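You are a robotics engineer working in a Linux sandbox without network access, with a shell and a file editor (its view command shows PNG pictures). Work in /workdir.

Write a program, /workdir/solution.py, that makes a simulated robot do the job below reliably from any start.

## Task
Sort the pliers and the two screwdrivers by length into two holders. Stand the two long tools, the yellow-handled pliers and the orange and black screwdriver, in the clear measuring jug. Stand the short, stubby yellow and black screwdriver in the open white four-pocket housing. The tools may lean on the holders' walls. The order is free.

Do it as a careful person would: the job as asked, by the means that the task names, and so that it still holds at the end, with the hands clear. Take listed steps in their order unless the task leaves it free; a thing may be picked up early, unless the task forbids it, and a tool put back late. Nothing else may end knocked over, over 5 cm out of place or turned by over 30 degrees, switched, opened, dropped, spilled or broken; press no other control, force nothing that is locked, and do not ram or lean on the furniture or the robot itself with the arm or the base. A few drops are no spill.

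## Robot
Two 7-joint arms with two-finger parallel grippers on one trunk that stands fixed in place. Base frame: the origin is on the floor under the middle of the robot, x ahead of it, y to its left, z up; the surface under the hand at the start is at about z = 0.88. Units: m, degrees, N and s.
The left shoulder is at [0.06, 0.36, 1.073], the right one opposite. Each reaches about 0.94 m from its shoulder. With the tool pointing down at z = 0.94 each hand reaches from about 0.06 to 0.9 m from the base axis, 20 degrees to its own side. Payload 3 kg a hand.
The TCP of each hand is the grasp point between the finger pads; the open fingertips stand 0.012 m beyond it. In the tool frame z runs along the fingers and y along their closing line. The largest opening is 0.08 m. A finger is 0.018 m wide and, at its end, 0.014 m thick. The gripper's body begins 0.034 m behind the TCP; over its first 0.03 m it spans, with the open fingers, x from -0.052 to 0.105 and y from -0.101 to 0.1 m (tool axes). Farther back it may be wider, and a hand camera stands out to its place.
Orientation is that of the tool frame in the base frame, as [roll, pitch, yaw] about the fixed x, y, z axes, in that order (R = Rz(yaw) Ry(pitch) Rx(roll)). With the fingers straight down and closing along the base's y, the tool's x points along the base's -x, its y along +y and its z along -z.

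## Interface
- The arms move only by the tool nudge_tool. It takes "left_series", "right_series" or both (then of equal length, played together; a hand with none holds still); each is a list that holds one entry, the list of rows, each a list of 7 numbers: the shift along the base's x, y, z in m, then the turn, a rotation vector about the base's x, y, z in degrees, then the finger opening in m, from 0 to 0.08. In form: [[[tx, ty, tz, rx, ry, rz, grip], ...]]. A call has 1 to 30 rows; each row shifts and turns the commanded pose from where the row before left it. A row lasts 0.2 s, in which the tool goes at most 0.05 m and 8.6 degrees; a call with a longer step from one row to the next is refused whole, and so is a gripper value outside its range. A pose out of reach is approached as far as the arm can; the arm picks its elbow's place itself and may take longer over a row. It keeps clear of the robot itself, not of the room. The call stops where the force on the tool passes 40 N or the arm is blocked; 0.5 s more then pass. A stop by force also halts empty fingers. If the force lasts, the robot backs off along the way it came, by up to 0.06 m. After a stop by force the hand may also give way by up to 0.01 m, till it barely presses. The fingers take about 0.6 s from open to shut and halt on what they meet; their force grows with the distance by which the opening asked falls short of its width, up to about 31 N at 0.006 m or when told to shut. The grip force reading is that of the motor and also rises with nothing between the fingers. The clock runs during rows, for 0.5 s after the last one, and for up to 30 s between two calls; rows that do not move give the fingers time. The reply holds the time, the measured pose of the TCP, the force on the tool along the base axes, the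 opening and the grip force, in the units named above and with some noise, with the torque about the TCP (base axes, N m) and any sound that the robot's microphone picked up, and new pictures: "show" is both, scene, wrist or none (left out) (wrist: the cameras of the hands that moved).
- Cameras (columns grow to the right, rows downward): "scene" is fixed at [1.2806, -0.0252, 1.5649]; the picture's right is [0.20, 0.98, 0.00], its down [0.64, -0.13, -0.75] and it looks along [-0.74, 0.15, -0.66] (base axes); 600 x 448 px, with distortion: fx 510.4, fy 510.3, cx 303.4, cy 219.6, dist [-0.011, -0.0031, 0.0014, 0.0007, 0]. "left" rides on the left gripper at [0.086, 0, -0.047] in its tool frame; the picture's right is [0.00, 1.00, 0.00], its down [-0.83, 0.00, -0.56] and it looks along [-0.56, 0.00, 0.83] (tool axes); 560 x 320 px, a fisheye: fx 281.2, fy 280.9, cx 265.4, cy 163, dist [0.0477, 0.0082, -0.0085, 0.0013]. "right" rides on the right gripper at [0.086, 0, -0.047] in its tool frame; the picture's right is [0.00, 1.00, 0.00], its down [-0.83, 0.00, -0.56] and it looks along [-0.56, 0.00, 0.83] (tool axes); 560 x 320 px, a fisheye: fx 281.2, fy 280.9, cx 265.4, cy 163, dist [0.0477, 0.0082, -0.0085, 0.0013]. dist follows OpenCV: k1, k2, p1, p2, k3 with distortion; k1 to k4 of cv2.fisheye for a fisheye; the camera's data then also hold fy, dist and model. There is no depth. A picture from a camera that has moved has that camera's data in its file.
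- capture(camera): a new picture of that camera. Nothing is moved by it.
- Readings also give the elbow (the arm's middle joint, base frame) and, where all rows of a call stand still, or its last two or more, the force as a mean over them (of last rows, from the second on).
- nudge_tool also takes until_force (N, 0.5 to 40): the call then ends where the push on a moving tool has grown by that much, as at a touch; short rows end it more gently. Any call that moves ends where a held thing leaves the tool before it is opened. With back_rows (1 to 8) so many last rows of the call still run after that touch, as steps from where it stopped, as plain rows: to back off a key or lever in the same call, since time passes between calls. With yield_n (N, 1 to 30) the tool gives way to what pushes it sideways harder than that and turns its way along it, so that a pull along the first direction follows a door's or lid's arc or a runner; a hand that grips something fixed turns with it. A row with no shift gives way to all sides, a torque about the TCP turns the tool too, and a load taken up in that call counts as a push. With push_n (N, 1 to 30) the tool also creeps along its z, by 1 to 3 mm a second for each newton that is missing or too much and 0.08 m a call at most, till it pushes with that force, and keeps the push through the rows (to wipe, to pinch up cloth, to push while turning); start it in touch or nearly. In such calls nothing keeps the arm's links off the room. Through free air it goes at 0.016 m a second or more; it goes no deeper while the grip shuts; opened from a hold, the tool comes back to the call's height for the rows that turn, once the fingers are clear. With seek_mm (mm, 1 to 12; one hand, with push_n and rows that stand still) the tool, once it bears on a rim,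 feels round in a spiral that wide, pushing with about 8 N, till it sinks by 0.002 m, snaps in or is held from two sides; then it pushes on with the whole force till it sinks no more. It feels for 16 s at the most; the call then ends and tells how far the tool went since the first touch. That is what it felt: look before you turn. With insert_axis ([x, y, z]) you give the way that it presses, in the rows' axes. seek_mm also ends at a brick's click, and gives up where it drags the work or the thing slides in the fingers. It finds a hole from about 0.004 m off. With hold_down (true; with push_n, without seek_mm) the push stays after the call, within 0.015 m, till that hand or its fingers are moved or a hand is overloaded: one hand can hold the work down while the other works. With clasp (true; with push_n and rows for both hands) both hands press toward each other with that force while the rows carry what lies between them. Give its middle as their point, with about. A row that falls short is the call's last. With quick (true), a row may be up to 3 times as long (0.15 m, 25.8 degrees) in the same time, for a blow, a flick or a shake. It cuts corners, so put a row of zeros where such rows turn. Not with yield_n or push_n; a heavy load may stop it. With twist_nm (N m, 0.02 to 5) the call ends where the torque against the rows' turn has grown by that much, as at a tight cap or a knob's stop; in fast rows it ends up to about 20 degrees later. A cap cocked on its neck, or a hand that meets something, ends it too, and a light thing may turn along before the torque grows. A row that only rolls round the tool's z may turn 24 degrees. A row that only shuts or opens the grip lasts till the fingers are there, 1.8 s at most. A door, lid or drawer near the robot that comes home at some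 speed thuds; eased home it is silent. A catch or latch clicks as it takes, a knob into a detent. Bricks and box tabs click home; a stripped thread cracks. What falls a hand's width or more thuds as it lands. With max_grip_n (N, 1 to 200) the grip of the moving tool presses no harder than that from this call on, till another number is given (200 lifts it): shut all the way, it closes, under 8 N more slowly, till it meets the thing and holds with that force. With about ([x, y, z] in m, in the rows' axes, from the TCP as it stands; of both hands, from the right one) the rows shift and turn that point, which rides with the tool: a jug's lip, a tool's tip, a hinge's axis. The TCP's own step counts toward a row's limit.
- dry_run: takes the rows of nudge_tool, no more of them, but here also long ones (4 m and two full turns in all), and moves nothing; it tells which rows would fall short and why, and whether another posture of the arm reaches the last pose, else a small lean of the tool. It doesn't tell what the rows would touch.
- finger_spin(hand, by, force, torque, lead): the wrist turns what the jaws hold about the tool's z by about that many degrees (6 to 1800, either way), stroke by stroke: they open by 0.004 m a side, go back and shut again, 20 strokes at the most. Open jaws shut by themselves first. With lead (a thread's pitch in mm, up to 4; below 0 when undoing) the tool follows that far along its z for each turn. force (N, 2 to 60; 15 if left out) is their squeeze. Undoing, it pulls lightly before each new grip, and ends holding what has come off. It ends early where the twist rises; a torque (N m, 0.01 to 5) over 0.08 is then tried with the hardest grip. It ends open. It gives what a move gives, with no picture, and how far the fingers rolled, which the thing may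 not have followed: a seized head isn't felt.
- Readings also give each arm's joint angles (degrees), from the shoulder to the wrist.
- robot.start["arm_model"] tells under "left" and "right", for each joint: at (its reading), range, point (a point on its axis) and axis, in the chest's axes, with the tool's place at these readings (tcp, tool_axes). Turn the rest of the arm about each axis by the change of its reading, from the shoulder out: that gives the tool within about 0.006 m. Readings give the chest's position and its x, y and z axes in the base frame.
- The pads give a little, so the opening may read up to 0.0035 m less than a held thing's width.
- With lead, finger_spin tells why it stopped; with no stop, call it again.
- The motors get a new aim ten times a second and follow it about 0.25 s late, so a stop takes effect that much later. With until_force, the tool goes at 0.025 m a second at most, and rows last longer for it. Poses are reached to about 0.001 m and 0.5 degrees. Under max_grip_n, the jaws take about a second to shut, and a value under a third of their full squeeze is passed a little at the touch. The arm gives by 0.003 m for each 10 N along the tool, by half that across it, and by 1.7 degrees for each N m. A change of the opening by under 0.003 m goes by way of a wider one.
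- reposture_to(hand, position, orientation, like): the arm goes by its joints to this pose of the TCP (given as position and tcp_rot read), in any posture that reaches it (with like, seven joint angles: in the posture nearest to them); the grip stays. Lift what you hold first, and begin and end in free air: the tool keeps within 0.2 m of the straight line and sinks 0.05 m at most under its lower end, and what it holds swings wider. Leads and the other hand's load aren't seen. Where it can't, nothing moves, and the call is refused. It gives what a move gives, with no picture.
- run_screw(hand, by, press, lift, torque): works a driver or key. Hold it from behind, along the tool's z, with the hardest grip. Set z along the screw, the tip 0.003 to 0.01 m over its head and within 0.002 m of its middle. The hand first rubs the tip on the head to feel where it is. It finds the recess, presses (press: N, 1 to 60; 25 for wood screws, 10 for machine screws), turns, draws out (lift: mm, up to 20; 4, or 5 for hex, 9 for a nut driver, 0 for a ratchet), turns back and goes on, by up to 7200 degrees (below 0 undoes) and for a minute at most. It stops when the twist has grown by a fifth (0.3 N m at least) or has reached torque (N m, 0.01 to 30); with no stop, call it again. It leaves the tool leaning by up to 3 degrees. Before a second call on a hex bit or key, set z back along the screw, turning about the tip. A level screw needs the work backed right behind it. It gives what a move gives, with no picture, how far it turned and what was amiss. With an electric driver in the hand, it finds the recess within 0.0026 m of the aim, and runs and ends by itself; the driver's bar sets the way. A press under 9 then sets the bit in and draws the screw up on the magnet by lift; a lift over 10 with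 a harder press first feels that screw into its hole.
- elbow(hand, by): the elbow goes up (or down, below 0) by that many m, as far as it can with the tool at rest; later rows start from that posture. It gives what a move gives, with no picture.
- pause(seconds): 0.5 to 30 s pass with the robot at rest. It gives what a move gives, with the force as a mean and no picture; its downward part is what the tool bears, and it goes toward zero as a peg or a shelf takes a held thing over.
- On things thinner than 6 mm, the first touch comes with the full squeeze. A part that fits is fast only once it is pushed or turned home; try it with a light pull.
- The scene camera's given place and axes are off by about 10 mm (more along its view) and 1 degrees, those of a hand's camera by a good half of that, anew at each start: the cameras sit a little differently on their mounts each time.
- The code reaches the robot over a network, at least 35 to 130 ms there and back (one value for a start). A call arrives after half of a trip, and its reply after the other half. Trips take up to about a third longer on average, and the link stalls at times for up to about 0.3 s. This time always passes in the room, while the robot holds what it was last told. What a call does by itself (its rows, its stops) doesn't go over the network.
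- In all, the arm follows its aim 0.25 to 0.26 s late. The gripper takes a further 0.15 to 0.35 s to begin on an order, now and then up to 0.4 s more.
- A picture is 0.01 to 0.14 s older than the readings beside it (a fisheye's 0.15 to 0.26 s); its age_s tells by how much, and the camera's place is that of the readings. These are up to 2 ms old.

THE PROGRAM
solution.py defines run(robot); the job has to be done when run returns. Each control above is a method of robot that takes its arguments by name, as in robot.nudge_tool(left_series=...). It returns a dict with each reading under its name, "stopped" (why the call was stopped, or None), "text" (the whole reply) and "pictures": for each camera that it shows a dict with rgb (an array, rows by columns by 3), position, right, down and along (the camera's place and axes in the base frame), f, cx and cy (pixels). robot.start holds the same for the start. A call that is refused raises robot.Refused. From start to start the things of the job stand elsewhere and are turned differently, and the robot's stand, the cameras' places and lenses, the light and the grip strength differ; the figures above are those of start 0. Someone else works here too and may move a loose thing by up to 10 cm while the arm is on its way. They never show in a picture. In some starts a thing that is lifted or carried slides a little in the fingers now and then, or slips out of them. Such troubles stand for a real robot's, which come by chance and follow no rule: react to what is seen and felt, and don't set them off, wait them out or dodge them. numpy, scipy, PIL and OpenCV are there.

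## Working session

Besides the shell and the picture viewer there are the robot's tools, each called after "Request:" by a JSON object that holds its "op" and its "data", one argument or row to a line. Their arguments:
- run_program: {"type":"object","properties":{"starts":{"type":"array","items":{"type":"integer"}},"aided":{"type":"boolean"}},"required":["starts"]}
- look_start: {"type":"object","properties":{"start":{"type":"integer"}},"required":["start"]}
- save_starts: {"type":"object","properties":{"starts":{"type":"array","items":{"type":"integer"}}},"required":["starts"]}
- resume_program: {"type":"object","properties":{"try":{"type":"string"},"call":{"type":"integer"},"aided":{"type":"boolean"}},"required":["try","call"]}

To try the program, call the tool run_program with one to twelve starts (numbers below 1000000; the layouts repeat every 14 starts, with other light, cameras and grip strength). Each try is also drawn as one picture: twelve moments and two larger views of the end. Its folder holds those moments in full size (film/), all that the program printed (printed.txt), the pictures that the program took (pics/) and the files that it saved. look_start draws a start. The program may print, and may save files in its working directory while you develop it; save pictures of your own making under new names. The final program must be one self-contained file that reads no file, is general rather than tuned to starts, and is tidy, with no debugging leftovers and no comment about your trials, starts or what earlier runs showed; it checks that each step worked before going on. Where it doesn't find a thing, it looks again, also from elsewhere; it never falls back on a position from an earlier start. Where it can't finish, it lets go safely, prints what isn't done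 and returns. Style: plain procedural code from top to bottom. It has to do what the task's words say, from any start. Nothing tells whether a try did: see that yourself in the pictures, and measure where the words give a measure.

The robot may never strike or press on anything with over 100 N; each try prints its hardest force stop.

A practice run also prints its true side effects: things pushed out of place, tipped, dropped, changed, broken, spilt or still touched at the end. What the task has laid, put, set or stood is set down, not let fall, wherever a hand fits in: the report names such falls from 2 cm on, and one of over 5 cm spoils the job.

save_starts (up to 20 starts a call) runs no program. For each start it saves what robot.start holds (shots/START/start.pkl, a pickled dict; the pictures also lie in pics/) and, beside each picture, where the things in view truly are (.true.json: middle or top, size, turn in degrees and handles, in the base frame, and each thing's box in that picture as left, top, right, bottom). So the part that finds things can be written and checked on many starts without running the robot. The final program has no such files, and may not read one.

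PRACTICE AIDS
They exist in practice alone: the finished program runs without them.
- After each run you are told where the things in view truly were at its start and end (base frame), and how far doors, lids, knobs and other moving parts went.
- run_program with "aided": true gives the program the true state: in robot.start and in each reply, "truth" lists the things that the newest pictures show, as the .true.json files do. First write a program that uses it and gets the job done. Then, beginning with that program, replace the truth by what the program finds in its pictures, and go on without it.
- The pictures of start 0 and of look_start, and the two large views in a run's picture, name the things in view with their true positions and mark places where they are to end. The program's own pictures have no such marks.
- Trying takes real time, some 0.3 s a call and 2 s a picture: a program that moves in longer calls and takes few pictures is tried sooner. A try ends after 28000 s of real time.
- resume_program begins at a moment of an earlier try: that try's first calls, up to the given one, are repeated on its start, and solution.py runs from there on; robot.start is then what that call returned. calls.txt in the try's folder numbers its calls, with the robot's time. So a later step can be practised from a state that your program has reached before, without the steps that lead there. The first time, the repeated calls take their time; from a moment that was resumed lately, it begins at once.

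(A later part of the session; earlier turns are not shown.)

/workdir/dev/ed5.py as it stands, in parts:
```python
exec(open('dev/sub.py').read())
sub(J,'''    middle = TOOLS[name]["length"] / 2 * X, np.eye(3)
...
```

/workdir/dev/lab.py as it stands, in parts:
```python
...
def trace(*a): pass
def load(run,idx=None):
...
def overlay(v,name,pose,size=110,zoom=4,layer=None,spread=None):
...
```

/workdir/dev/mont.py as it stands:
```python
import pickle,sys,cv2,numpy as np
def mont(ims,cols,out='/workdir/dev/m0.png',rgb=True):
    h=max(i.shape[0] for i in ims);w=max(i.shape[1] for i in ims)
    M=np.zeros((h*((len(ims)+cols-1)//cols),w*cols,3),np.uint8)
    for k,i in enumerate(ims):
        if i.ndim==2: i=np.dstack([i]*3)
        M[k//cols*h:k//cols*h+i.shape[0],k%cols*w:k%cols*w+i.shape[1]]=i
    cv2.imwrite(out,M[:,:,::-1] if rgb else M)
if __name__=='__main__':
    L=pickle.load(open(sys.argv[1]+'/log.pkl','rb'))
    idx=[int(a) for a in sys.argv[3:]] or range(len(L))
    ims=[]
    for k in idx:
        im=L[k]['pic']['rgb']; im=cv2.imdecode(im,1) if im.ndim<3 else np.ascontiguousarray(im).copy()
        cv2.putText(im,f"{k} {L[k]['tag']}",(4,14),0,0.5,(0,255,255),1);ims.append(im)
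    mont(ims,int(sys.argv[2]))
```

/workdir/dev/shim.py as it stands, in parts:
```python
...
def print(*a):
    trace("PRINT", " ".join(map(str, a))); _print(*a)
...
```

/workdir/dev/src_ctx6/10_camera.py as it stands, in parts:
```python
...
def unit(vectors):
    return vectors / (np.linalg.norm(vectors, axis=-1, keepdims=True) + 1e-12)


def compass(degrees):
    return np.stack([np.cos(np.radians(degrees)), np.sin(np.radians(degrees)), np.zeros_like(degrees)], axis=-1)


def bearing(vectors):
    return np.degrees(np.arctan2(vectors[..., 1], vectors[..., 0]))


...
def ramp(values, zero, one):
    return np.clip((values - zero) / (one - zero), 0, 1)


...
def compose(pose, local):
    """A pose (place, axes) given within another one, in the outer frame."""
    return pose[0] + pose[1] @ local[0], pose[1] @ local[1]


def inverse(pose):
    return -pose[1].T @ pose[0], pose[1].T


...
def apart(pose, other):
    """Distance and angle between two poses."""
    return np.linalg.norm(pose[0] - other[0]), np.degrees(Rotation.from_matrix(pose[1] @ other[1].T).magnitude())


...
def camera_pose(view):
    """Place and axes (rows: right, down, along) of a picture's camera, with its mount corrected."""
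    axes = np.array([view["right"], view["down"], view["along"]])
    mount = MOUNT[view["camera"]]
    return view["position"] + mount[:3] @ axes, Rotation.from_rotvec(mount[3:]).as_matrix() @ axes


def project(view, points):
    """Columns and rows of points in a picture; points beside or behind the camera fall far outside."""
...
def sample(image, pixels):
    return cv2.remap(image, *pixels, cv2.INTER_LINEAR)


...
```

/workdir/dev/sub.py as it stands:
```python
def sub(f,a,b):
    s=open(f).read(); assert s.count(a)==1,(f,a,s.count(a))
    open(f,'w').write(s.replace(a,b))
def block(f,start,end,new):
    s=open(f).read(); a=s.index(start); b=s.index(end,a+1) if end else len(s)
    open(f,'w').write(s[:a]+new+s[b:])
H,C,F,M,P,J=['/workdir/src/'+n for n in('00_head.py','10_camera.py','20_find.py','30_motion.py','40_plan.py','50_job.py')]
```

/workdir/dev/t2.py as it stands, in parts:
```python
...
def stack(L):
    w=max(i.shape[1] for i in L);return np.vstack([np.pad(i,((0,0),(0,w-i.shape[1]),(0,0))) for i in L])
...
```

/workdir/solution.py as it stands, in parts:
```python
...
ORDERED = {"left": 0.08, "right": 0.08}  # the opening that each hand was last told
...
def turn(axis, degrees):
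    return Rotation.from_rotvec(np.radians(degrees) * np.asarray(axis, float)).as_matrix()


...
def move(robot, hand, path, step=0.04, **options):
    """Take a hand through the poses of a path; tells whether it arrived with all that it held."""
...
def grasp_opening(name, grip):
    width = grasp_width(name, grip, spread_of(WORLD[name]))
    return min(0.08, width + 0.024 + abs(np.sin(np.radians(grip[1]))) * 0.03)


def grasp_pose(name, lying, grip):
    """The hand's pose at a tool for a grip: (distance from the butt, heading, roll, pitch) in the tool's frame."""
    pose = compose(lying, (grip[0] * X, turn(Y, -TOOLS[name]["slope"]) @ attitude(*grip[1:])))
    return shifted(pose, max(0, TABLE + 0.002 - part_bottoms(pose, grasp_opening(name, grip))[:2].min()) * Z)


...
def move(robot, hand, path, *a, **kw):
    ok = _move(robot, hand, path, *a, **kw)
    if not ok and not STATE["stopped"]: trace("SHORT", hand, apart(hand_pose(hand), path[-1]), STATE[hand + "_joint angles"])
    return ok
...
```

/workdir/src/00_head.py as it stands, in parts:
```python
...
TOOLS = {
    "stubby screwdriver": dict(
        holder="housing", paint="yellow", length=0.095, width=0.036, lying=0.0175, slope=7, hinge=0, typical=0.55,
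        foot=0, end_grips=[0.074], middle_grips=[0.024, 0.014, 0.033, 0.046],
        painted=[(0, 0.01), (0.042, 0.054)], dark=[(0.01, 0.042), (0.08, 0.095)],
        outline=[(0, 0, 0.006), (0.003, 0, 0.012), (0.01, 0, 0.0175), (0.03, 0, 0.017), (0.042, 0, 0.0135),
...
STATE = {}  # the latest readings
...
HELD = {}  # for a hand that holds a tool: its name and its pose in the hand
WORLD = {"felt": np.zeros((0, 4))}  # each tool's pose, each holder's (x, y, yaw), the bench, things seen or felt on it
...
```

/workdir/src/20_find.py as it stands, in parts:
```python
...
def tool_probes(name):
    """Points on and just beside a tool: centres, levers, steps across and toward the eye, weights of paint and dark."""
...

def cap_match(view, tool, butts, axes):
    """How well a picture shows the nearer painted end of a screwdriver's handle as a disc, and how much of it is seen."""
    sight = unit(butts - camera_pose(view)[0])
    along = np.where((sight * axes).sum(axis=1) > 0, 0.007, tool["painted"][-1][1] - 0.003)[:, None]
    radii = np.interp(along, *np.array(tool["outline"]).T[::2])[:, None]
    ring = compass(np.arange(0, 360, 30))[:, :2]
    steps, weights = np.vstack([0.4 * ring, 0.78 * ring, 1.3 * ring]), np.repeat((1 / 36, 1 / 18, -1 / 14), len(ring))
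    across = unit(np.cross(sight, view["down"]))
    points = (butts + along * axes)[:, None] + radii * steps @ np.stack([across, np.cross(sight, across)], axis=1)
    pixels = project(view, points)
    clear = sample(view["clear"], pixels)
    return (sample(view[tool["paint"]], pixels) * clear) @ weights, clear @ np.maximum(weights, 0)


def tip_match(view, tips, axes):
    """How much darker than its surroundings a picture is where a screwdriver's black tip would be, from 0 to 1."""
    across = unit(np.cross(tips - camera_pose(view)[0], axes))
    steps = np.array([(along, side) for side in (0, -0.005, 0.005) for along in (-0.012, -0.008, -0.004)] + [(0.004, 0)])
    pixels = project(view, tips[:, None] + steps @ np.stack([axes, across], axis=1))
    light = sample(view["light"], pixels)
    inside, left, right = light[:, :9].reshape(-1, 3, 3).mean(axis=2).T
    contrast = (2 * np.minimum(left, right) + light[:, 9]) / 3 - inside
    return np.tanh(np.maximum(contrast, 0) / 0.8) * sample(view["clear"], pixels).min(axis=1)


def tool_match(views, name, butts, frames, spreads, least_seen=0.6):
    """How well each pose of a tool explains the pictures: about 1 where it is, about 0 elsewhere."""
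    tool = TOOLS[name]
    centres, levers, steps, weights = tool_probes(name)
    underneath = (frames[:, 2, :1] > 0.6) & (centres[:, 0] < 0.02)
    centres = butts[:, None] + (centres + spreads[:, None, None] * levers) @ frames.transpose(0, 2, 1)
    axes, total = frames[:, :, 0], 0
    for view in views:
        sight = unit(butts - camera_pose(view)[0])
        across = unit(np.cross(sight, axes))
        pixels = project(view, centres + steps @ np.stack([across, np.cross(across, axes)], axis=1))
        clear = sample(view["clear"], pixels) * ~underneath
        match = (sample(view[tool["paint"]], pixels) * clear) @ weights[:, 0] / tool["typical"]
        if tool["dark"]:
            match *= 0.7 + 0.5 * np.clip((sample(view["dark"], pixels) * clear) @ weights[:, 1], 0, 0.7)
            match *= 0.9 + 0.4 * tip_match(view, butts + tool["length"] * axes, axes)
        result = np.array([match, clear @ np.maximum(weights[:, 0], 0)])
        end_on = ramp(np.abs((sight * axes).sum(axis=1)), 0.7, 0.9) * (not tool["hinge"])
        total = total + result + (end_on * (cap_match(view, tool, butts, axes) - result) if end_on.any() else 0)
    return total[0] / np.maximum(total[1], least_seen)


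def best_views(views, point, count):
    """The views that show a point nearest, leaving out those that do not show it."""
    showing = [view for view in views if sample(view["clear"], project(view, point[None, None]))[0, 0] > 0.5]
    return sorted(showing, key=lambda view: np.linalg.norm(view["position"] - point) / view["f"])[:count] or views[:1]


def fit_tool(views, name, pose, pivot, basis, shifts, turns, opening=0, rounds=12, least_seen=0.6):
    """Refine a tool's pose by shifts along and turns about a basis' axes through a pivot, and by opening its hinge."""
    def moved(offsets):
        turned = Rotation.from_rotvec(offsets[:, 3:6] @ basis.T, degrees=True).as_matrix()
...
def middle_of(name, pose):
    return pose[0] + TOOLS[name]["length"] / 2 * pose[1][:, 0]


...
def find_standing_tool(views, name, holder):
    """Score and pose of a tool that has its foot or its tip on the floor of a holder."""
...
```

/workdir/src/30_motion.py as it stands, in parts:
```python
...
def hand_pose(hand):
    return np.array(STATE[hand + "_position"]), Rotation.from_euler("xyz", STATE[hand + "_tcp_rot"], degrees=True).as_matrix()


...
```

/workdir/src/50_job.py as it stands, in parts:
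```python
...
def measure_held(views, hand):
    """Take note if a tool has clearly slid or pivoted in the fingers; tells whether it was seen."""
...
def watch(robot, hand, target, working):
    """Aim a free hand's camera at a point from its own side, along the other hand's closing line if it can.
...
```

```bash
cd /workdir; grep -n "^8[3-7]\b" runs/038_start132/calls.txt | cut -c1-200; grep -h "stubby" runs/038_start{127,135,132,131}/trace.txt | grep "held\|touch\|standing\|stance\|shut\|lowered" | cut -c1-200; grep "pliers" runs/038_start130/trace.txt | grep "standing\|stance" | cut -c1-200;  grep -v "survey \(housing\|stubby\|long\|jug\)\|ways \| dry \|reply reposture" runs/038_start131/trace.txt | sed -n '/^1071/,$p' | cut -c1-150 | grep -v "long screw\|holder jug\|PRINT No hand\|way pliers None"
```

```text
83:83 157.0 s nudge_tool
84:84 157.2 s capture
85:85 161.8 s nudge_tool
86:86 161.9 s capture
87:87 163.8 s nudge_tool
  83.5 c44 p15 shut stubby screwdriver 0.0056 19.9
  87.6 c46 p15 stance stubby screwdriver left [0.7061 -0.0249 0.8840 yaw 81.9 inc -79.0] (232.7 5.42 -61.21) 16
  96.8 c52 p18 held stubby screwdriver 1.097 [0.7226 -0.0011 0.9508 yaw -142.3 inc -69.2] [0.7056 -0.0243 0.9432 yaw 81.7 inc -78.8] 0.9171 0.006974 29.85
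 101.4 c55 p18 stance stubby screwdriver left [0.6910 -0.0362 0.8840 yaw 171.9 inc -79.0] (172.6 0.1496 -51.95) 13
 109.1 c61 p21 held stubby screwdriver 1.005 [0.6687 -0.0338 0.9342 yaw -6.2 inc -79.0] [0.6916 -0.0366 0.9458 yaw 171.9 inc -78.7] 0.3963 0.01247 22.39
 113.7 c64 p21 stance stubby screwdriver left [0.7061 -0.0249 0.8840 yaw 81.9 inc -79.0] (229.8 5.888 -54.04) 12
 121.2 c70 p24 held stubby screwdriver 1.123 [0.7096 -0.0252 0.9467 yaw 89.8 inc -80.7] [0.7081 -0.0271 0.9466 yaw 81.6 inc -78.7] 1.117 0.0006039 2.471
 127.9 c74 p24 lowered stubby screwdriver [0.0008 0.     0.0079] False
 130.5 c78 p27 touch stubby screwdriver [-0.0004 -0.0008 -0.0022]
 136.1 c84 p30 standing stubby screwdriver 1.123 [0.7105 -0.0217 0.8840 yaw 159.4 inc -75.8] True
  79.4 c45 p15 shut stubby screwdriver 0.0055 24.9
 168.0 c93 p30 shut stubby screwdriver 0.0348 24.7
 196.6 c112 p33 shut stubby screwdriver 0.0055 24.6
 200.6 c114 p33 stance stubby screwdriver left [0.6796 -0.0811 0.8840 yaw -106.8 inc -79.0] (77.54 -0.8335 -41.13) 26
 211.3 c121 p36 held stubby screwdriver 1.321 [0.6781 -0.0927 0.9377 yaw 155.6 inc -89.2] [0.6807 -0.0799 0.9456 yaw -106.6 inc -79.2] 0.534 0.008194 10.97
 215.8 c124 p36 stance stubby screwdriver left [0.6796 -0.0811 0.8840 yaw -106.8 inc -79.0] (116.3 -7.565 -33.12) 10
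 222.6 c130 p39 held stubby screwdriver 1.082 [0.6803 -0.0849 0.9449 yaw -127.3 inc -81.6] [0.6786 -0.0815 0.9452 yaw -106.1 inc -78.9] 1.039 0.000227 4.469
 227.9 c133 p39 lowered stubby screwdriver [0.0007 0.0009 0.0086] False
 230.4 c137 p42 touch stubby screwdriver [-0.001  -0.0008 -0.001 ]
 235.8 c143 p45 standing stubby screwdriver 1.29 [0.6798 -0.0836 0.8840 yaw -173.2 inc -77.6] True
 163.8 c87 p30 shut stubby screwdriver 0.0347 44
 195.8 c107 p33 shut stubby screwdriver 0.005 44.1
 199.9 c109 p33 stance stubby screwdriver right [0.6610 -0.0915 0.8840 yaw 124.7 inc -79.0] (303.7 0.1968 -41) 10
 207.7 c115 p36 held stubby screwdriver 1.213 [0.6587 -0.0871 0.9481 yaw 129.9 inc -86.6] [0.6612 -0.0909 0.9483 yaw 125.4 inc -79.0] 1.14 0.001922 7.658
 213.3 c118 p36 lowered stubby screwdriver [ 0.0011 -0.0006  0.0082] False
 215.7 c122 p39 touch stubby screwdriver [ 0.0002  0.0003 -0.0004]
 221.4 c128 p42 standing stubby screwdriver 1.734 [0.6584 -0.1020 0.8840 yaw -121.0 inc -59.6] True
  82.0 c47 p15 shut stubby screwdriver 0.0349 38
 121.6 c69 p18 shut stubby screwdriver 0.0053 38.4
 125.8 c71 p18 stance stubby screwdriver right [0.6821 -0.0020 0.8840 yaw 139.2 inc -79.0] (299.7 3.724 -41.64) 20
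 135.3 c78 p21 held stubby screwdriver 1.164 [0.6728 0.0131 0.9452 yaw -73.4 inc -74.1] [0.6815 -0.0021 0.9453 yaw 139.8 inc -79.2] 0.6916 0.003746 25.67
 139.6 c80 p21 lowered stubby screwdriver [-0.0003 -0.      0.0074] False
 141.2 c84 p24 touch stubby screwdriver [-0.0005 -0.0001  0.004 ]
 146.7 c90 p27 standing stubby screwdriver 0.9007 [0.6862 -0.0009 0.8840 yaw -163.6 inc -85.6] True
 306.2 c169 p56 stance pliers right [0.7606 0.1246 1.0551 yaw 9.3 inc 81.6] (185.8 -0.5208 -53.47) 22
 333.9 c190 p65 standing pliers 1.034 [0.7153 0.0839 1.0366 yaw 18.9 inc 61.9 sp 0.1] True
1071.2 c545 p169 survey pliers 1.045 [0.6042 0.1316 0.8880 yaw 74.3 inc -0.0 sp 4.2]
1071.2 c546 p169 push pliers (right [0.619  0.1803 0.898 ] [0.6022 0.2808 0.898 ] (371.3 -6.262 50.55))
1107.7 c551 p169 reply nudge_tool stopped in row 4 (right hand): the force on the tool changed by as much as was asked; the commanded 
1166.3 c586 p182 survey pliers 1.026 [0.5958 0.1425 0.8880 yaw 68.5 inc -0.0 sp 6.4]
1166.3 c590 p182 way pliers (left (0.09 25 0 0) [0.5085 0.1216 0.8880 yaw 90.3 inc -0.0])
1187.5 c593 p183 confirm pliers 1.04 [0.5966 0.1454 0.8880 yaw 68.6 inc -0.0 sp 6.0] 0.002919 0.1313
1187.5 c594 p183 reply nudge_tool stopped in row 10 (left hand): the force on the tool changed by as much as was asked; the commanded 
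1191.7 c595 p184 confirm pliers 1.087 [0.5971 0.1457 0.8880 yaw 68.7 inc -0.0 sp 5.4] 0.0005782 0.05363
1191.7 c595 p184 PRINT The fingers did not get down to the pliers.
1244.3 c629 p197 survey pliers 1.031 [0.5953 0.1428 0.8880 yaw 68.5 inc -0.0 sp 6.5]
1244.3 c630 p197 push pliers (left [0.6127 0.1864 0.8984] [0.5981 0.3031 0.8984] (163.4 6.772 -29.77))
1274.5 c634 p197 reply nudge_tool stopped in row 5 (left hand): the force on the tool changed by as much as was asked; the commanded p
1330.5 c668 p210 survey pliers 1.017 [0.5885 0.1526 0.8880 yaw 63.5 inc -0.0 sp 9.1]
1330.5 c669 p210 push pliers (left [0.6162 0.214  0.8996] [0.5963 0.3142 0.8996] (-5.216 -14.52 22.23))
1361.9 c674 p210 reply nudge_tool stopped in row 2 (left hand): the force on the tool changed by as much as was asked; the commanded p
1426.2 c711 p223 survey pliers 1.005 [0.5834 0.1607 0.8880 yaw 59.5 inc -0.0 sp 11.1]
1426.2 c712 p223 push pliers (right [0.6113 0.2055 0.8981] [0.5977 0.3046 0.8981] (372.9 4.89 36.79))
1519.5 c752 p236 survey pliers 1.013 [0.5487 0.2448 0.8880 yaw 45.4 inc -0.0 sp 12.1]
1519.5 c756 p236 way pliers (left (0.09 180 0 0) [0.4915 0.1700 0.8880 yaw 77.8 inc -0.0])
1545.2 c759 p237 confirm pliers 1.074 [0.5476 0.2451 0.8880 yaw 45.2 inc -0.0 sp 11.9] 0.001161 0.1793
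1549.7 c761 p238 confirm pliers 0.8904 [0.5507 0.2417 0.8880 yaw 47.4 inc -0.0 sp 10.8] 0.004608 2.139
1551.6 c762 p238 shut pliers 0.0486 37.5
1552.8 c765 p238 reply nudge_tool stopped in row 10 (left hand): the held thing left the tool; the commanded pose is now the measured 
1555.8 c765 p238 slip 0.0001 stopped in row 10 (left hand): the held thing left the tool; the commanded pose is now the measured one [0.5133 0.258  0.
1555.8 c765 p238 PRINT Slipped out of the left hand: the pliers.
1607.7 c798 p251 survey pliers 1.056 [0.5157 0.1910 0.8880 yaw 70.8 inc -0.0 sp 0.1]
1607.7 c802 p251 way pliers (left (0.09 0 0 0) [0.5165 0.0643 0.8880 yaw 111.9 inc -0.0])
1635.4 c806 p252 confirm pliers 1.054 [0.5156 0.1930 0.8880 yaw 70.9 inc -0.0] 0.001963 0.1366
1640.9 c809 p253 confirm pliers 1.088 [0.5168 0.1931 0.8880 yaw 71.8 inc -0.0] 0.001257 0.8968
1642.8 c810 p253 shut pliers 0.0481 38
1646.8 c814 p253 reply nudge_tool stopped in row 4 (left hand): the force on the tool changed by as much as was asked; the commanded p
1648.5 c814 p253 laid pliers [ 0.0001 -0.0001  0.0033]
1652.0 c817 p254 confirm pliers 1.053 [0.5169 0.0630 0.8880 yaw 112.4 inc -0.0] 0.0014 0.4628
1677.8 c835 p256 reply nudge_tool stopped in row 4 (left hand): the force on the tool changed by as much as was asked; the commanded p
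1713.8 c855 p259 watch 0.3 95
1728.2 c867 p265 reply nudge_tool stopped in row 5 (left hand): the force on the tool changed by as much as was asked; the commanded p
1791.9 c909 p281 survey pliers 1.059 [0.5181 0.0611 0.8880 yaw 112.6 inc -0.0 sp 0.1]
1791.9 c909 p281 PRINT Done: stand the stubby screwdriver in the housing.
1791.9 c909 p281 PRINT Not done: stand the pliers in the jug.
1791.9 c909 p281 end 2468
```

```bash
cd /workdir; cat > dev/v2.py <<'EOF'
exec(open('dev/lab.py').read())
ims=[]
for a in sys.argv[1:]:
    run,p=a.split(':'); p=int(p)
    V,T=load(run,[p-3,p-2,p-1])
    for v in V:
        (hand,(name,held)),=v['held'].items(); STATE.update(v['state'])
        s=260 if v['camera']==hand else 100 if name[0]=='s' else 200
        ims.append(overlay(v,name,compose(hand_pose(hand),held),size=s,zoom=260/s))
mont(ims,6)
EOF
P=$(for s in 127 135 131; do grep -m1 " held stubby" runs/038_start$s/trace.txt | awk -v s=$s '{print "038_start" s ":" substr($3,2)}'; done); echo $P; python3 dev/v2.py $P 038_start130:73
```

```text
038_start127:18 038_start135:36 038_start131:21
```

View /workdir/dev/m0.png

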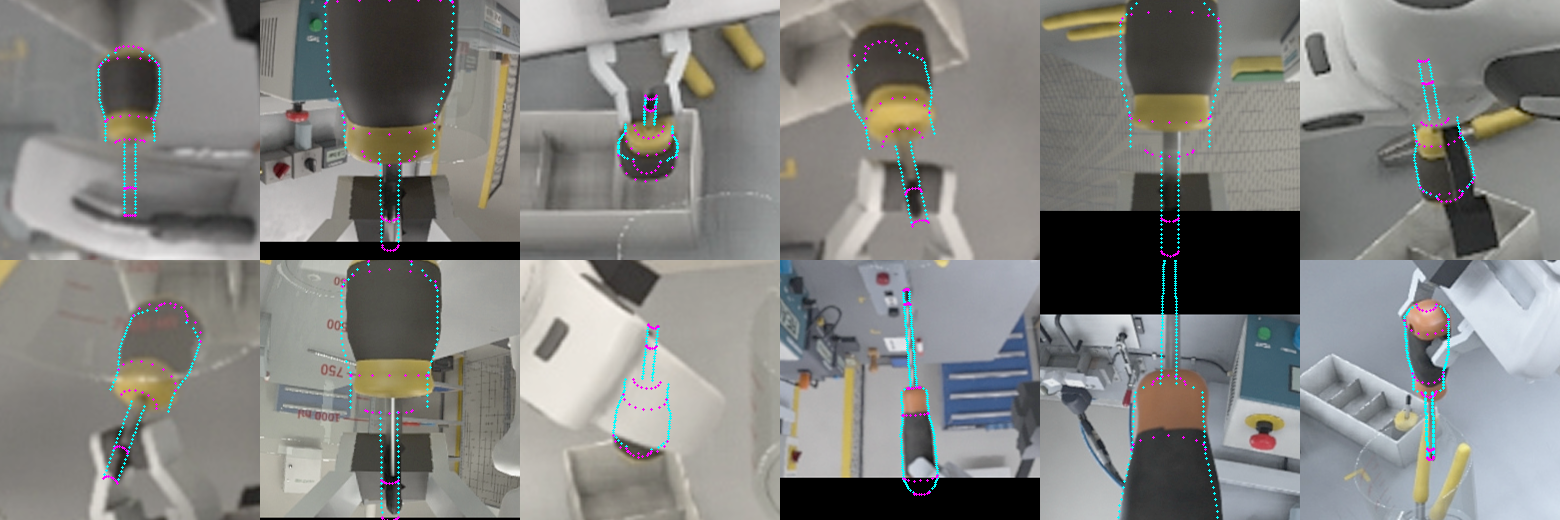

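```bash
cd /workdir; cat > dev/t43.py <<'EOF'
exec(open('dev/lab.py').read())
np.set_printoptions(precision=2)
name='stubby screwdriver'
for run,p in (('038_start127',18),('038_start131',21),('038_start135',36),('037_start116',18)):
    V,T=load(run,[p-3,p-2,p-1]); (hand,(name,held)),=V[-1]['held'].items(); pose=hand_pose(hand); ex=compose(pose,held)
    sc,fo=max((fit_tool(V,name,ex,*pose,(s,0,s),(0,a,0)) for s,a in((0.002,3),(0.008,25))),key=lambda f:f[0])
    for tag,q in(('exp',ex),('fit',fo)):
        b,f=compose(inverse(ex),q[:2])
        print(run,tag,[round(float(tool_match([v],name,q[0][None],q[1][None],np.zeros(1),0.01)[0]),2) for v in V],[round(float(tool_match([v],name,q[0][None],q[1][None],np.zeros(1),100)[0]*100),2) for v in V],'mid',np.round((b+0.0475*f[:,0]-0.0475*X)*1000),'tilt',round(np.degrees(np.arctan2(f[2,0],f[0,0]))),'end',[round(float(unit(q[0]-v['position'])@q[1][:,0]),2) for v in V])
EOF
python3 dev/t43.py
```

```text
038_start127 exp [-2.69, 0.7, 0.84] [-0.03, 0.34, 0.5] mid [-0. -0. -0.] tilt 0 end [-0.32, -0.09, -0.93]
038_start127 fit [-0.37, 1.19, 1.09] [-0.01, 0.51, 0.58] mid [ 2. -0.  4.] tilt 25 end [-0.59, -0.43, -0.69]
038_start131 exp [0.86, 0.42, 0.0] [0.47, 0.23, 0.0] mid [-0.  0. -0.] tilt 0 end [-0.64, -0.32, -0.62]
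038_start131 fit [0.95, 1.39, 0.0] [0.52, 0.76, 0.0] mid [-2.  0.  3.] tilt 26 end [-0.37, -0.65, -0.78]
038_start135 exp [0.84, -0.04, 0.0] [0.49, -0.02, 0.0] mid [-0. -0.  0.] tilt 0 end [-0.74, -0.33, -0.46]
038_start135 fit [1.15, 1.49, 0.0] [0.63, 0.81, 0.0] mid [-6.  0. -5.] tilt 11 end [-0.64, -0.5, -0.62]
037_start116 exp [0.83, 0.62, 0.0] [0.51, 0.34, 0.0] mid [-0. -0.  0.] tilt 0 end [-0.77, -0.34, -0.65]
037_start116 fit [1.04, 1.06, 0.0] [0.57, 0.58, 0.0] mid [-2. -0.  1.] tilt 9 end [-0.7, -0.47, -0.74]
```

```bash
cd /workdir; cat > dev/v3.py <<'EOF'
exec(open('dev/lab.py').read())
ims=[];name='stubby screwdriver'
for a in sys.argv[1:]:
    run,p=a.split(':'); p=int(p)
    V,T=load(run,range(p-3,p+3))
    (hand,(name,held)),=V[0]['held'].items(); STATE.update(V[0]['state']); q=compose(hand_pose(hand),held)
    for k,v in enumerate(V):
        if k!=4:
            s=260 if v['camera']==hand else 90
            ims.append(overlay(v,name,q,size=s,zoom=330/s))
mont(ims,5)
EOF
python3 dev/v3.py 038_start132:39; grep -h "stance stubby\|standing stubby" runs/038*/trace.txt | awk '{print $4,$(NF>14?8:8),$0}' | cut -c1-20 >/dev/null; for s in 126 127 128 129 130 131 132 133 134 135 136 137; do a=$(grep "stance stubby" runs/038_start$s/trace.txt | tail -1 | sed 's/.*yaw//'); b=$(grep "survey stubby" runs/038_start$s/trace.txt | tail -1 | sed 's/.*screwdriver//'); echo "$s $a -> $b"; done
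```

```text
126  132.8 inc -79.0] (283.3 5.466 -42.34) 25 ->  0.9384 [0.7236 0.0335 0.8840 yaw 133.6 inc -63.2]
127  81.9 inc -79.0] (229.8 5.888 -54.04) 12 ->  1.049 [0.7059 -0.0437 0.8840 yaw 109.9 inc -60.3]
128  148.3 inc -79.0] (187.3 6.974 -60.53) 26 ->  1.058 [0.8352 -0.0714 0.8840 yaw 81.6 inc -74.7]
129  -137.9 inc -79.0] (82.37 -7.157 -43.43) 29 ->  1.011 [0.7602 0.0034 0.8840 yaw 114.6 inc -57.9]
130  62.9 inc -79.0] (242.1 0.1669 -41.3) 21 ->  1.007 [0.7233 -0.0425 0.8840 yaw 117.7 inc -65.4]
131  139.2 inc -79.0] (299.7 3.724 -41.64) 20 ->  0.9659 [0.6850 -0.0281 0.8840 yaw 87.9 inc -59.2]
132  124.7 inc -79.0] (303.7 0.1968 -41) 10 ->  1.012 [0.6585 -0.1001 0.8840 yaw -121.5 inc -62.3]
133  145.6 inc -79.0] (272.2 8.86 -45.55) 17 ->  0.9855 [0.7425 -0.0783 0.8840 yaw 126.5 inc -64.0]
134  120.9 inc -79.0] (274.1 5.011 -42.5) 22 ->  0.8751 [0.7813 -0.0647 0.8840 yaw -122.7 inc -64.6]
135  -106.8 inc -79.0] (116.3 -7.565 -33.12) 10 ->  0.9552 [0.6884 -0.1017 0.8840 yaw 133.5 inc -56.6]
136  56.5 inc -79.0] (233.1 0.6649 -40.92) 30 ->  1.207 [0.8452 0.1335 0.8840 yaw 119.3 inc -64.2]
137  -111.0 inc -79.0] (75.5 -1.261 -41.27) 15 ->  1.063 [0.6760 -0.0606 0.8840 yaw -30.4 inc -68.0]
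```

View /workdir/dev/m0.png

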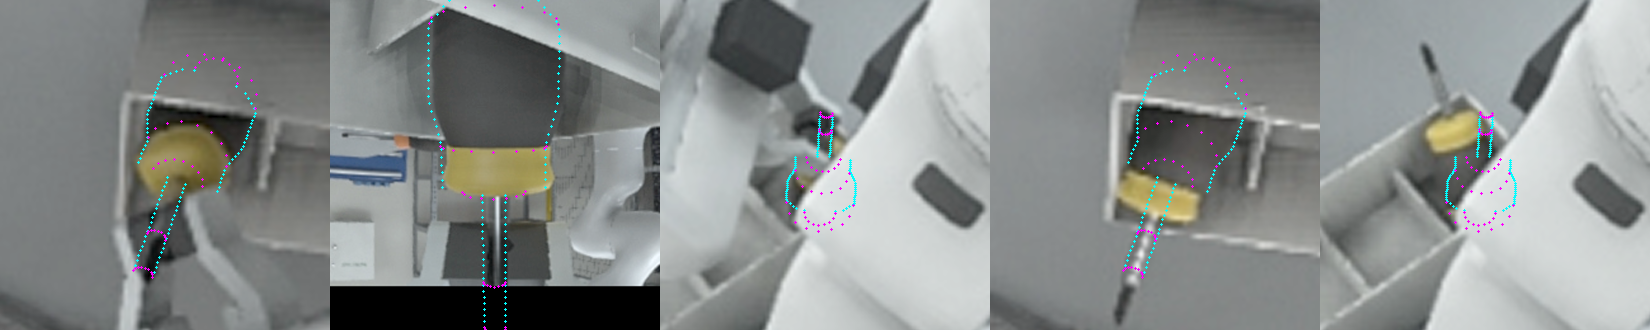

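```bash
cd /workdir; cat > dev/ed6.py <<'EOF'
exec(open('dev/sub.py').read())
block(F,'def cap_match(','def tip_match(','''def band_match(view, tool, butts, axes, band):
    """How well a picture shows a painted band of a screwdriver as one blob, and how much of that is seen."""
    start, end = np.array(tool["painted"])[band].T[..., None]
    middles, radii = butts + (start + end) / 2 * axes, np.interp(end - 0.002, *np.array(tool["outline"]).T[::2])
    sight = unit(middles - camera_pose(view)[0])
    across, facing = unit(np.cross(sight, axes)), np.abs((sight * axes).sum(axis=1, keepdims=True))
    heights = radii * facing + (end - start) / 2 * np.sqrt(1 - facing ** 2)
    ring = compass(np.arange(0, 360, 30))[:, :2]
    steps, weights = np.vstack([0.4 * ring, 0.78 * ring, 1.3 * ring]), np.repeat((1 / 36, 1 / 18, -1 / 14), len(ring))
    pixels = project(view, middles[:, None] + steps @ np.stack([radii * across, heights * np.cross(sight, across)], axis=1))
    clear = sample(view["clear"], pixels)
    return np.array([(sample(view[tool["paint"]], pixels) * clear) @ weights, clear @ np.maximum(weights, 0)])


''')
block(F,'def tool_match(','def best_views(','''def tool_match(views, name, butts, frames, spreads, least_seen=0.6):
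    """How well each pose of a tool explains the pictures: about 1 where it is, about 0 elsewhere.

    Seen from behind, a screwdriver shows only the band at its butt; stood on its butt, only the one at its collar.
    """
    tool = TOOLS[name]
    centres, levers, steps, weights = tool_probes(name)
    centres = butts[:, None] + (centres + spreads[:, None, None] * levers) @ frames.transpose(0, 2, 1)
    axes, total = frames[:, :, 0], 0
    upended = axes[:, 2] > 0.6
    for view in views:
        sight = unit(butts - camera_pose(view)[0])
        across = unit(np.cross(sight, axes))
        pixels = project(view, centres + steps @ np.stack([across, np.cross(across, axes)], axis=1))
        clear = sample(view["clear"], pixels)
        result = np.array([(sample(view[tool["paint"]], pixels) * clear) @ weights[:, 0] / tool["typical"],
                           clear @ np.maximum(weights[:, 0], 0)])
        if tool["dark"]:
            shading = 0.7 + 0.5 * np.clip((sample(view["dark"], pixels) * clear) @ weights[:, 1], 0, 0.7)
            shading *= 0.9 + 0.4 * tip_match(view, butts + tool["length"] * axes, axes)
            result[0] *= shading
            end_on = np.maximum(ramp((sight * axes).sum(axis=1), 0.7, 0.9), upended)
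            if end_on.any():
                blob = band_match(view, tool, butts, axes, upended.astype(int))
                blob[0] *= np.where(upended, 1.4 * shading, 1)
                result += end_on * (blob - result)
        total = total + result
    return total[0] / np.maximum(total[1], least_seen)


''')
EOF
python3 dev/ed6.py; python3 dev/t43.py; cat > dev/t44.py <<'EOF'
exec(open('dev/lab.py').read())
np.set_printoptions(precision=3)
name='stubby screwdriver'; ims=[]
for s in range(126,138):
    run=f'038_start{s}'; L=open(f'runs/{run}/trace.txt').read().split('\n')
    p=int([l for l in L if 'survey stubby' in l][-1].split()[2][1:]); q=int([l for l in L if 'standing stubby' in l][-1].split()[2][1:])
    out=[]
    for idx in (range(p-13,p),range(q-3,q)):
        V,T=load(run,idx); WORLD.update(V[-1]['world'])
        sc,po=find_standing_tool(V,name,'housing'); out.append('%.2f lean %4.1f to %4.0f %s'%(sc,np.degrees(np.arccos(po[1][2,0])),bearing(po[1][:,0]),middle_of(name,po)))
        if len(V)>3: ims+=[overlay(v,name,po,size=80,zoom=2.5) for v in best_views(V,po[0],2)]
    print(s,*out)
mont(ims,8)
EOF
python3 dev/t44.py
```

```text
038_start127 exp [-2.96, 0.74, 1.22] [-0.03, 0.74, 0.75] mid [-0. -0. -0.] tilt 0 end [-0.32, -0.09, -0.93]
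038_start127 fit [-0.76, 1.07, 1.05] [-0.01, 1.05, 0.66] mid [ 5. -0. -2.] tilt 25 end [-0.58, -0.4, -0.71]
038_start131 exp [0.86, 0.35, 0.0] [0.72, 0.35, 0.0] mid [-0.  0. -0.] tilt 0 end [-0.64, -0.32, -0.62]
038_start131 fit [0.93, 1.29, 0.0] [0.92, 1.29, 0.0] mid [-5. -0.  2.] tilt 7 end [-0.58, -0.46, -0.68]
038_start135 exp [0.57, 0.22, 0.0] [0.46, 0.22, 0.0] mid [-0. -0.  0.] tilt 0 end [-0.74, -0.33, -0.46]
038_start135 fit [1.28, 1.32, 0.0] [1.28, 1.32, 0.0] mid [-7. -0. -5.] tilt 1 end [-0.74, -0.39, -0.48]
037_start116 exp [1.11, 0.89, 0.0] [0.93, 0.89, 0.0] mid [-0. -0.  0.] tilt 0 end [-0.77, -0.34, -0.65]
037_start116 fit [1.2, 1.16, 0.0] [1.0, 1.16, 0.0] mid [-2. -0.  2.] tilt 4 end [-0.74, -0.42, -0.7]
126 1.39 lean 15.5 to  173 [0.707 0.05  0.93 ] 0.78 lean  8.1 to  166 [0.709 0.045 0.931]
127 1.45 lean 13.7 to  128 [ 0.697 -0.021  0.93 ] 1.25 lean 17.8 to  139 [ 0.7   -0.021  0.929]
128 1.40 lean 13.9 to   85 [ 0.837 -0.059  0.93 ] 1.62 lean 16.5 to  102 [ 0.839 -0.06   0.93 ]
129 1.50 lean 14.6 to  166 [0.748 0.029 0.93 ] 1.36 lean 17.4 to  160 [0.749 0.028 0.929]
130 1.40 lean 15.1 to  131 [ 0.713 -0.025  0.93 ] 1.28 lean 14.9 to  152 [ 0.713 -0.026  0.93 ]
131 1.36 lean  1.6 to  -12 [ 0.685 -0.002  0.931] 1.11 lean  5.1 to -172 [ 0.685 -0.002  0.931]
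132 1.55 lean 36.7 to -120 [ 0.648 -0.119  0.922] 1.39 lean 31.2 to -120 [ 0.647 -0.12   0.925]
133 1.41 lean 13.5 to  174 [ 0.73 -0.06  0.93] 1.41 lean 15.9 to  166 [ 0.731 -0.062  0.93 ]
134 1.28 lean 14.8 to  162 [ 0.768 -0.083  0.93 ] 1.32 lean 15.9 to -178 [ 0.769 -0.081  0.93 ]
135 1.37 lean 13.2 to -149 [ 0.669 -0.081  0.93 ] 1.40 lean 17.9 to -138 [ 0.67  -0.079  0.929]
136 1.48 lean 24.3 to  126 [0.835 0.152 0.927] 1.53 lean 23.3 to  132 [0.835 0.151 0.928]
137 1.52 lean 18.4 to  -35 [ 0.692 -0.069  0.929] 1.38 lean 15.9 to  -33 [ 0.691 -0.069  0.93 ]
```

View /workdir/dev/m0.png

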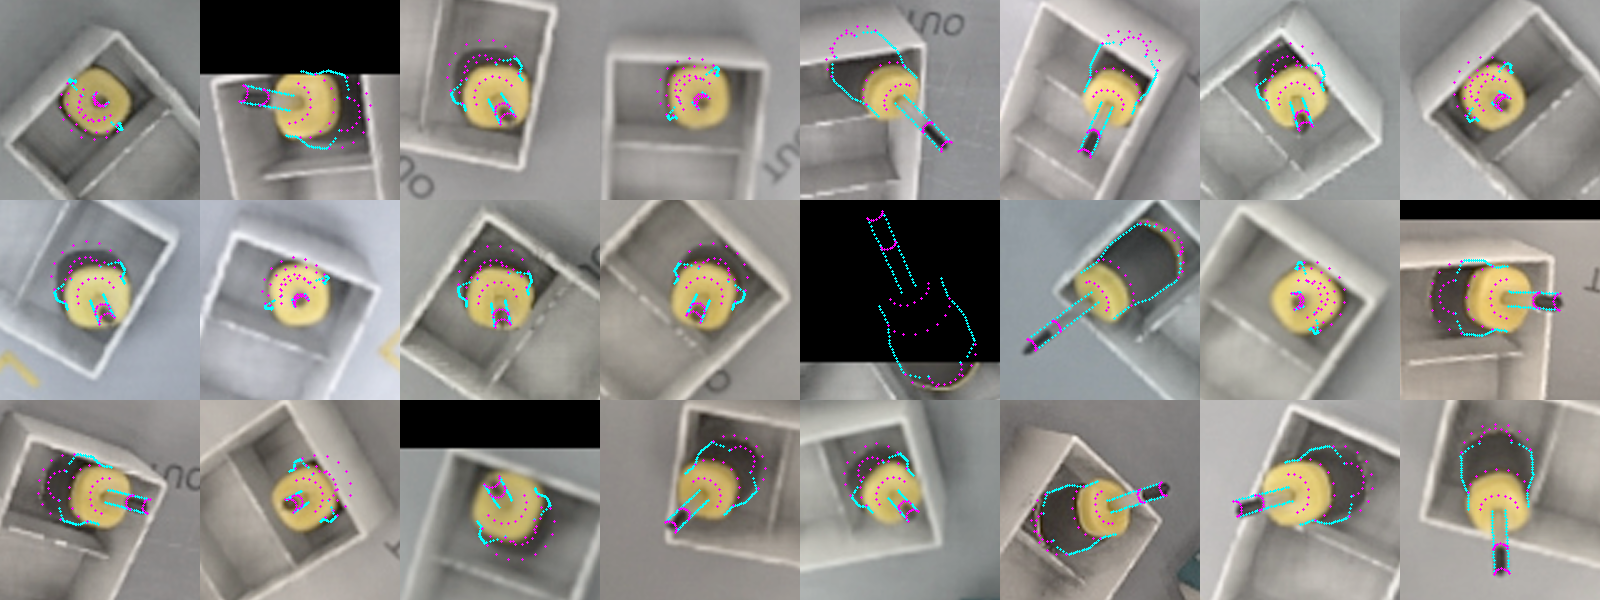

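```bash
cd /workdir; cat > dev/ed7.py <<'EOF'
exec(open('dev/sub.py').read())
block(J,'def measure_held(','def watch(','''def measure_held(views, hand):
    """Take note if a tool has clearly slid, or slid and pivoted, in the fingers; tells whether it was seen."""
    name, held = HELD[hand]
    pose = hand_pose(hand)
    expected = found = compose(pose, held)
    score = fit_tool(views, name, expected, *pose, (0.0007, 0.0007, 0.0007), (0, 1, 0), rounds=1)[0]
    for shift, angle in ((0.003, 0), (0.002, 3), (0.008, 25)):
        fit = fit_tool(views, name, expected, *pose, (shift, 0, shift), (0, angle, 0))
        trace("try", fit[0] / score, 1000 * np.linalg.norm(middle_of(name, fit[1]) - middle_of(name, expected)), apart(fit[1], expected)[1])
        if fit[0] > max(0.55, 1.12 * score):
            score, found = fit
    distance = np.linalg.norm(middle_of(name, found) - middle_of(name, expected))
    trace("held", name, score, found, expected, distance, apart(found, expected)[1])
    if distance > 0.004:
        print(f"Shifted in the fingers: the {name}.")
        HELD[hand] = name, compose(inverse(pose), found)
    return score > 0.55


''')
EOF
python3 dev/ed7.py; cat > dev/t41.py <<'EOF'
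exec(open('dev/lab.py').read())
import re
out=[]
def trace(*a):
    if a[0]=='try': out.append('x%.2f d%.0f a%.0f |'%a[1:])
    if a[0]=='held': out.append('%s score %.2f d %.1f a %.1f'%(a[1][:6],a[2],a[5]*1000,a[6]))
_p=print
def print(*a): pass
for f in sorted(glob.glob('runs/0[23]*/trace.txt')):
    L=open(f).read().split('\n'); run=f.split('/')[1]
    for i,l in enumerate(L):
        if ' held ' in l and 'reply' not in l and 'slip' not in l and ('PRINT Shifted' in L[i+1] or run[:3] in('037','038')):
            p=int(l.split()[2][1:])
            if not os.path.exists(f'runs/{run}/log.pkl'): continue
            V,T=load(run,[p-3,p-2,p-1]); WORLD.update(V[-1]['world']); HELD.clear(); HELD.update(V[-1]['held']); STATE.update(V[-1]['state'])
            out.clear(); measure_held(V,list(HELD)[0])
            nxt=next((x.split('[')[-1] for x in L[i+1:] if ' touch ' in x or ' held ' in x),'')
            if 'a 0.0' not in out[-1] or 'd 0.0' not in out[-1]: _p(run,*out,'touch',nxt[:26])
EOF
python3 dev/t41.py
```

```text
036_start113 x2.19 d13 a0 | x0.86 d4 a10 | x1.50 d0 a30 | stubby score 1.22 d 0.1 a 29.8 touch   95.3 c57 p18 reply nudge
036_start117 x1.11 d10 a0 | x1.11 d10 a6 | x1.12 d11 a5 | pliers score 1.06 d 10.7 a 5.0 touch 0.7440 0.1081 1.2083 yaw 1
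037_start116 x0.99 d3 a0 | x1.13 d3 a10 | x1.01 d3 a11 | stubby score 0.98 d 2.6 a 9.8 touch  0.0008 -0.0003  0.001 ]
038_start127 x1.06 d5 a0 | x1.06 d4 a3 | x1.15 d6 a25 | stubby score 1.06 d 5.7 a 24.5 touch 0.6916 -0.0366 0.9458 yaw 
038_start127 x3.96 d10 a0 | x0.99 d8 a10 | x1.21 d12 a23 | stubby score 1.05 d 12.0 a 22.9 touch 0.7081 -0.0271 0.9466 yaw 
038_start128 x1.27 d7 a0 | x1.00 d7 a1 | x1.00 d8 a1 | pliers score 0.86 d 7.5 a 0.0 touch  0.0004 -0.0008 -0.0012]
038_start130 x1.13 d6 a0 | x1.09 d8 a5 | x1.09 d8 a5 | pliers score 0.85 d 5.7 a 0.0 touch 0.0004 0.0001 0.0009]
038_start131 x1.43 d6 a0 | x1.05 d6 a5 | x1.05 d5 a7 | stubby score 1.05 d 5.9 a 0.0 touch -0.0005 -0.0001  0.004 ]
038_start135 x2.69 d9 a0 | x0.98 d8 a1 | x1.00 d9 a1 | stubby score 1.30 d 8.7 a 0.0 touch 0.6786 -0.0815 0.9452 yaw 
```

```bash
cd /workdir; cat > dev/t45.py <<'EOF'
import glob,re,numpy as np
n=0
for f in sorted(glob.glob('runs/028*/trace.txt')+glob.glob('runs/03[68]*/trace.txt')):
    L=open(f).read().split('\n')
    for i,l in enumerate(L):
        m=re.search(r' standing (pliers|long screwdriver) (\S+) \[(\S+) (\S+) (\S+) yaw (\S+) inc ([^ \]]+)',l)
        if not m: continue
        other=next((k for k,x in enumerate(L[i+1:]) if ' lowered ' in x),None)
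        for k,x in enumerate(L[i+1:]):
            q=re.search(r' survey '+m[1]+r' (\S+) \[(\S+) (\S+) (\S+) yaw (\S+) inc ([^ \]]+)',x)
            if q:
                a=np.array(m.groups()[2:],float);b=np.array(q.groups()[1:],float)
                if m[1]=='pliers': print(f[9:-10],m[1][:4],m[2][:4],q[1][:4],'d%.0f'%(1000*np.linalg.norm(a[:3]-b[:3])),'inc %.0f %.0f'%(a[4],b[4]),'(before 2nd)' if other is not None and k<other else '',end=' | '); n+=1
                if n%3==0 and m[1]=='pliers': print()
                break
EOF
python3 dev/t45.py; cat > dev/v4.py <<'EOF'
exec(open('dev/lab.py').read())
name='pliers'; V,T=load('038_start130',[62,63,64,70,71,72]); q=V[3]['world'][name]
mont([overlay(v,name,q,size=220,zoom=1.3) for v in V],6)
EOF
python3 dev/v4.py
```

```text
start100 plie 0.87 0.76 d3 inc 72 74  | start101 plie 0.90 0.62 d3 inc 72 73  | start102 plie 0.83 0.50 d51 inc 69 72  | 
start103 plie 0.88 0.86 d1 inc 75 75 (before 2nd) | start104 plie 0.87 0.77 d4 inc 68 70  | start105 plie 0.82 0.83 d1 inc 90 90 (before 2nd) | 
start106 plie 0.76 0.83 d7 inc 73 77  | start107 plie 0.91 0.78 d1 inc 74 73  | start108 plie 0.78 0.95 d1 inc 76 76 (before 2nd) | 
start109 plie 0.92 0.38 d4 inc 67 67  | start110 plie 0.86 0.70 d2 inc 73 74  | start111 plie 0.72 0.41 d4 inc 63 66  | 
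start112 plie 0.99 1.09 d2 inc 89 90 (before 2nd) | start113 plie 1.13 1.27 d16 inc 76 80  | start114 plie 1.10 0.86 d2 inc 67 68  | 
start115 plie 1.07 0.83 d28 inc 81 79  | start116 plie 1.07 1.00 d54 inc 70 74  | start117 plie 1.14 1.21 d6 inc 73 72 (before 2nd) | 
start118 plie 1.15 1.02 d4 inc 71 72 (before 2nd) | start119 plie 1.20 1.27 d7 inc 69 70 (before 2nd) | start121 plie 1.13 1.19 d2 inc 79 81 (before 2nd) | 
start122 plie 1.07 1.15 d3 inc 75 74  | start123 plie 1.12 1.1 d18 inc 74 72  | start126 plie 1.16 1.25 d2 inc 73 72 (before 2nd) | 
start127 plie 1.12 1.26 d1 inc 67 66  | start128 plie 1.12 0.99 d2 inc 70 71 (before 2nd) | start129 plie 1.07 0.92 d1 inc 70 71  | 
start130 plie 1.03 1.00 d39 inc 62 64  | start132 plie 1.20 1.07 d1 inc 74 74 (before 2nd) | start133 plie 1.13 1.15 d32 inc 71 79  | 
start134 plie 0.96 1.24 d5 inc 74 74 (before 2nd) | start135 plie 1.14 1.16 d49 inc 82 84  | start136 plie 1.01 1.21 d15 inc 77 74  | 
start137 plie 1.16 0.95 d8 inc 68 71  | 
```

View /workdir/dev/m0.png

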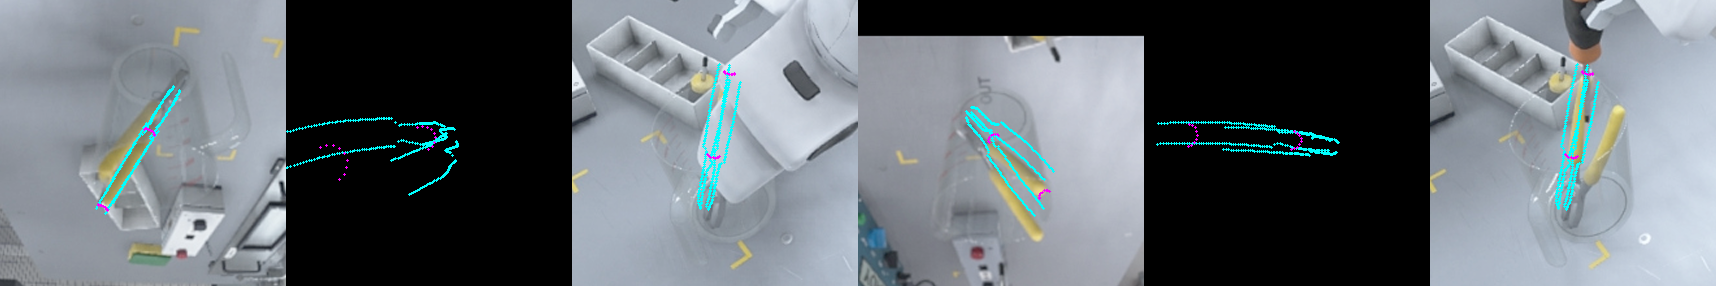

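```bash
cd /workdir; cat > dev/e13.py <<'EOF'

def trace(*a): pass
np.set_printoptions(precision=4, suppress=True, linewidth=200)
def run(robot):
    STATE.update(robot.start); name = "stubby screwdriver"; hand="right"
    lying = np.array([0.5321,-0.1680,0.8975]), turn(Z,53.9) @ turn(Y,7)
    WORLD[name]=lying; grip=(0.024,180,0,0); ORDERED[hand]=grasp_opening(name,grip)
    goal=grasp_pose(name,lying,grip); print(hand_pose(hand)[0], goal[0], STATE[hand+"_joint angles"], STATE[hand+"_elbow"])
    t=lambda r:[(x["centre"],x["yaw"]) for x in r["truth"] if x["name"]==name]
    print(t(robot.capture(camera=hand)))
    move(robot,hand,[goal],0.01,until_force=5)
    print("\n".join(l for l in STATE["text"].split("\n") if not l.startswith(("left_","chest"))))
    print(t(robot.capture(camera=hand)))
EOF
cat src/*.py dev/e13.py | grep -v '^ *trace(' > solution.py
```

```text
(no output)
```

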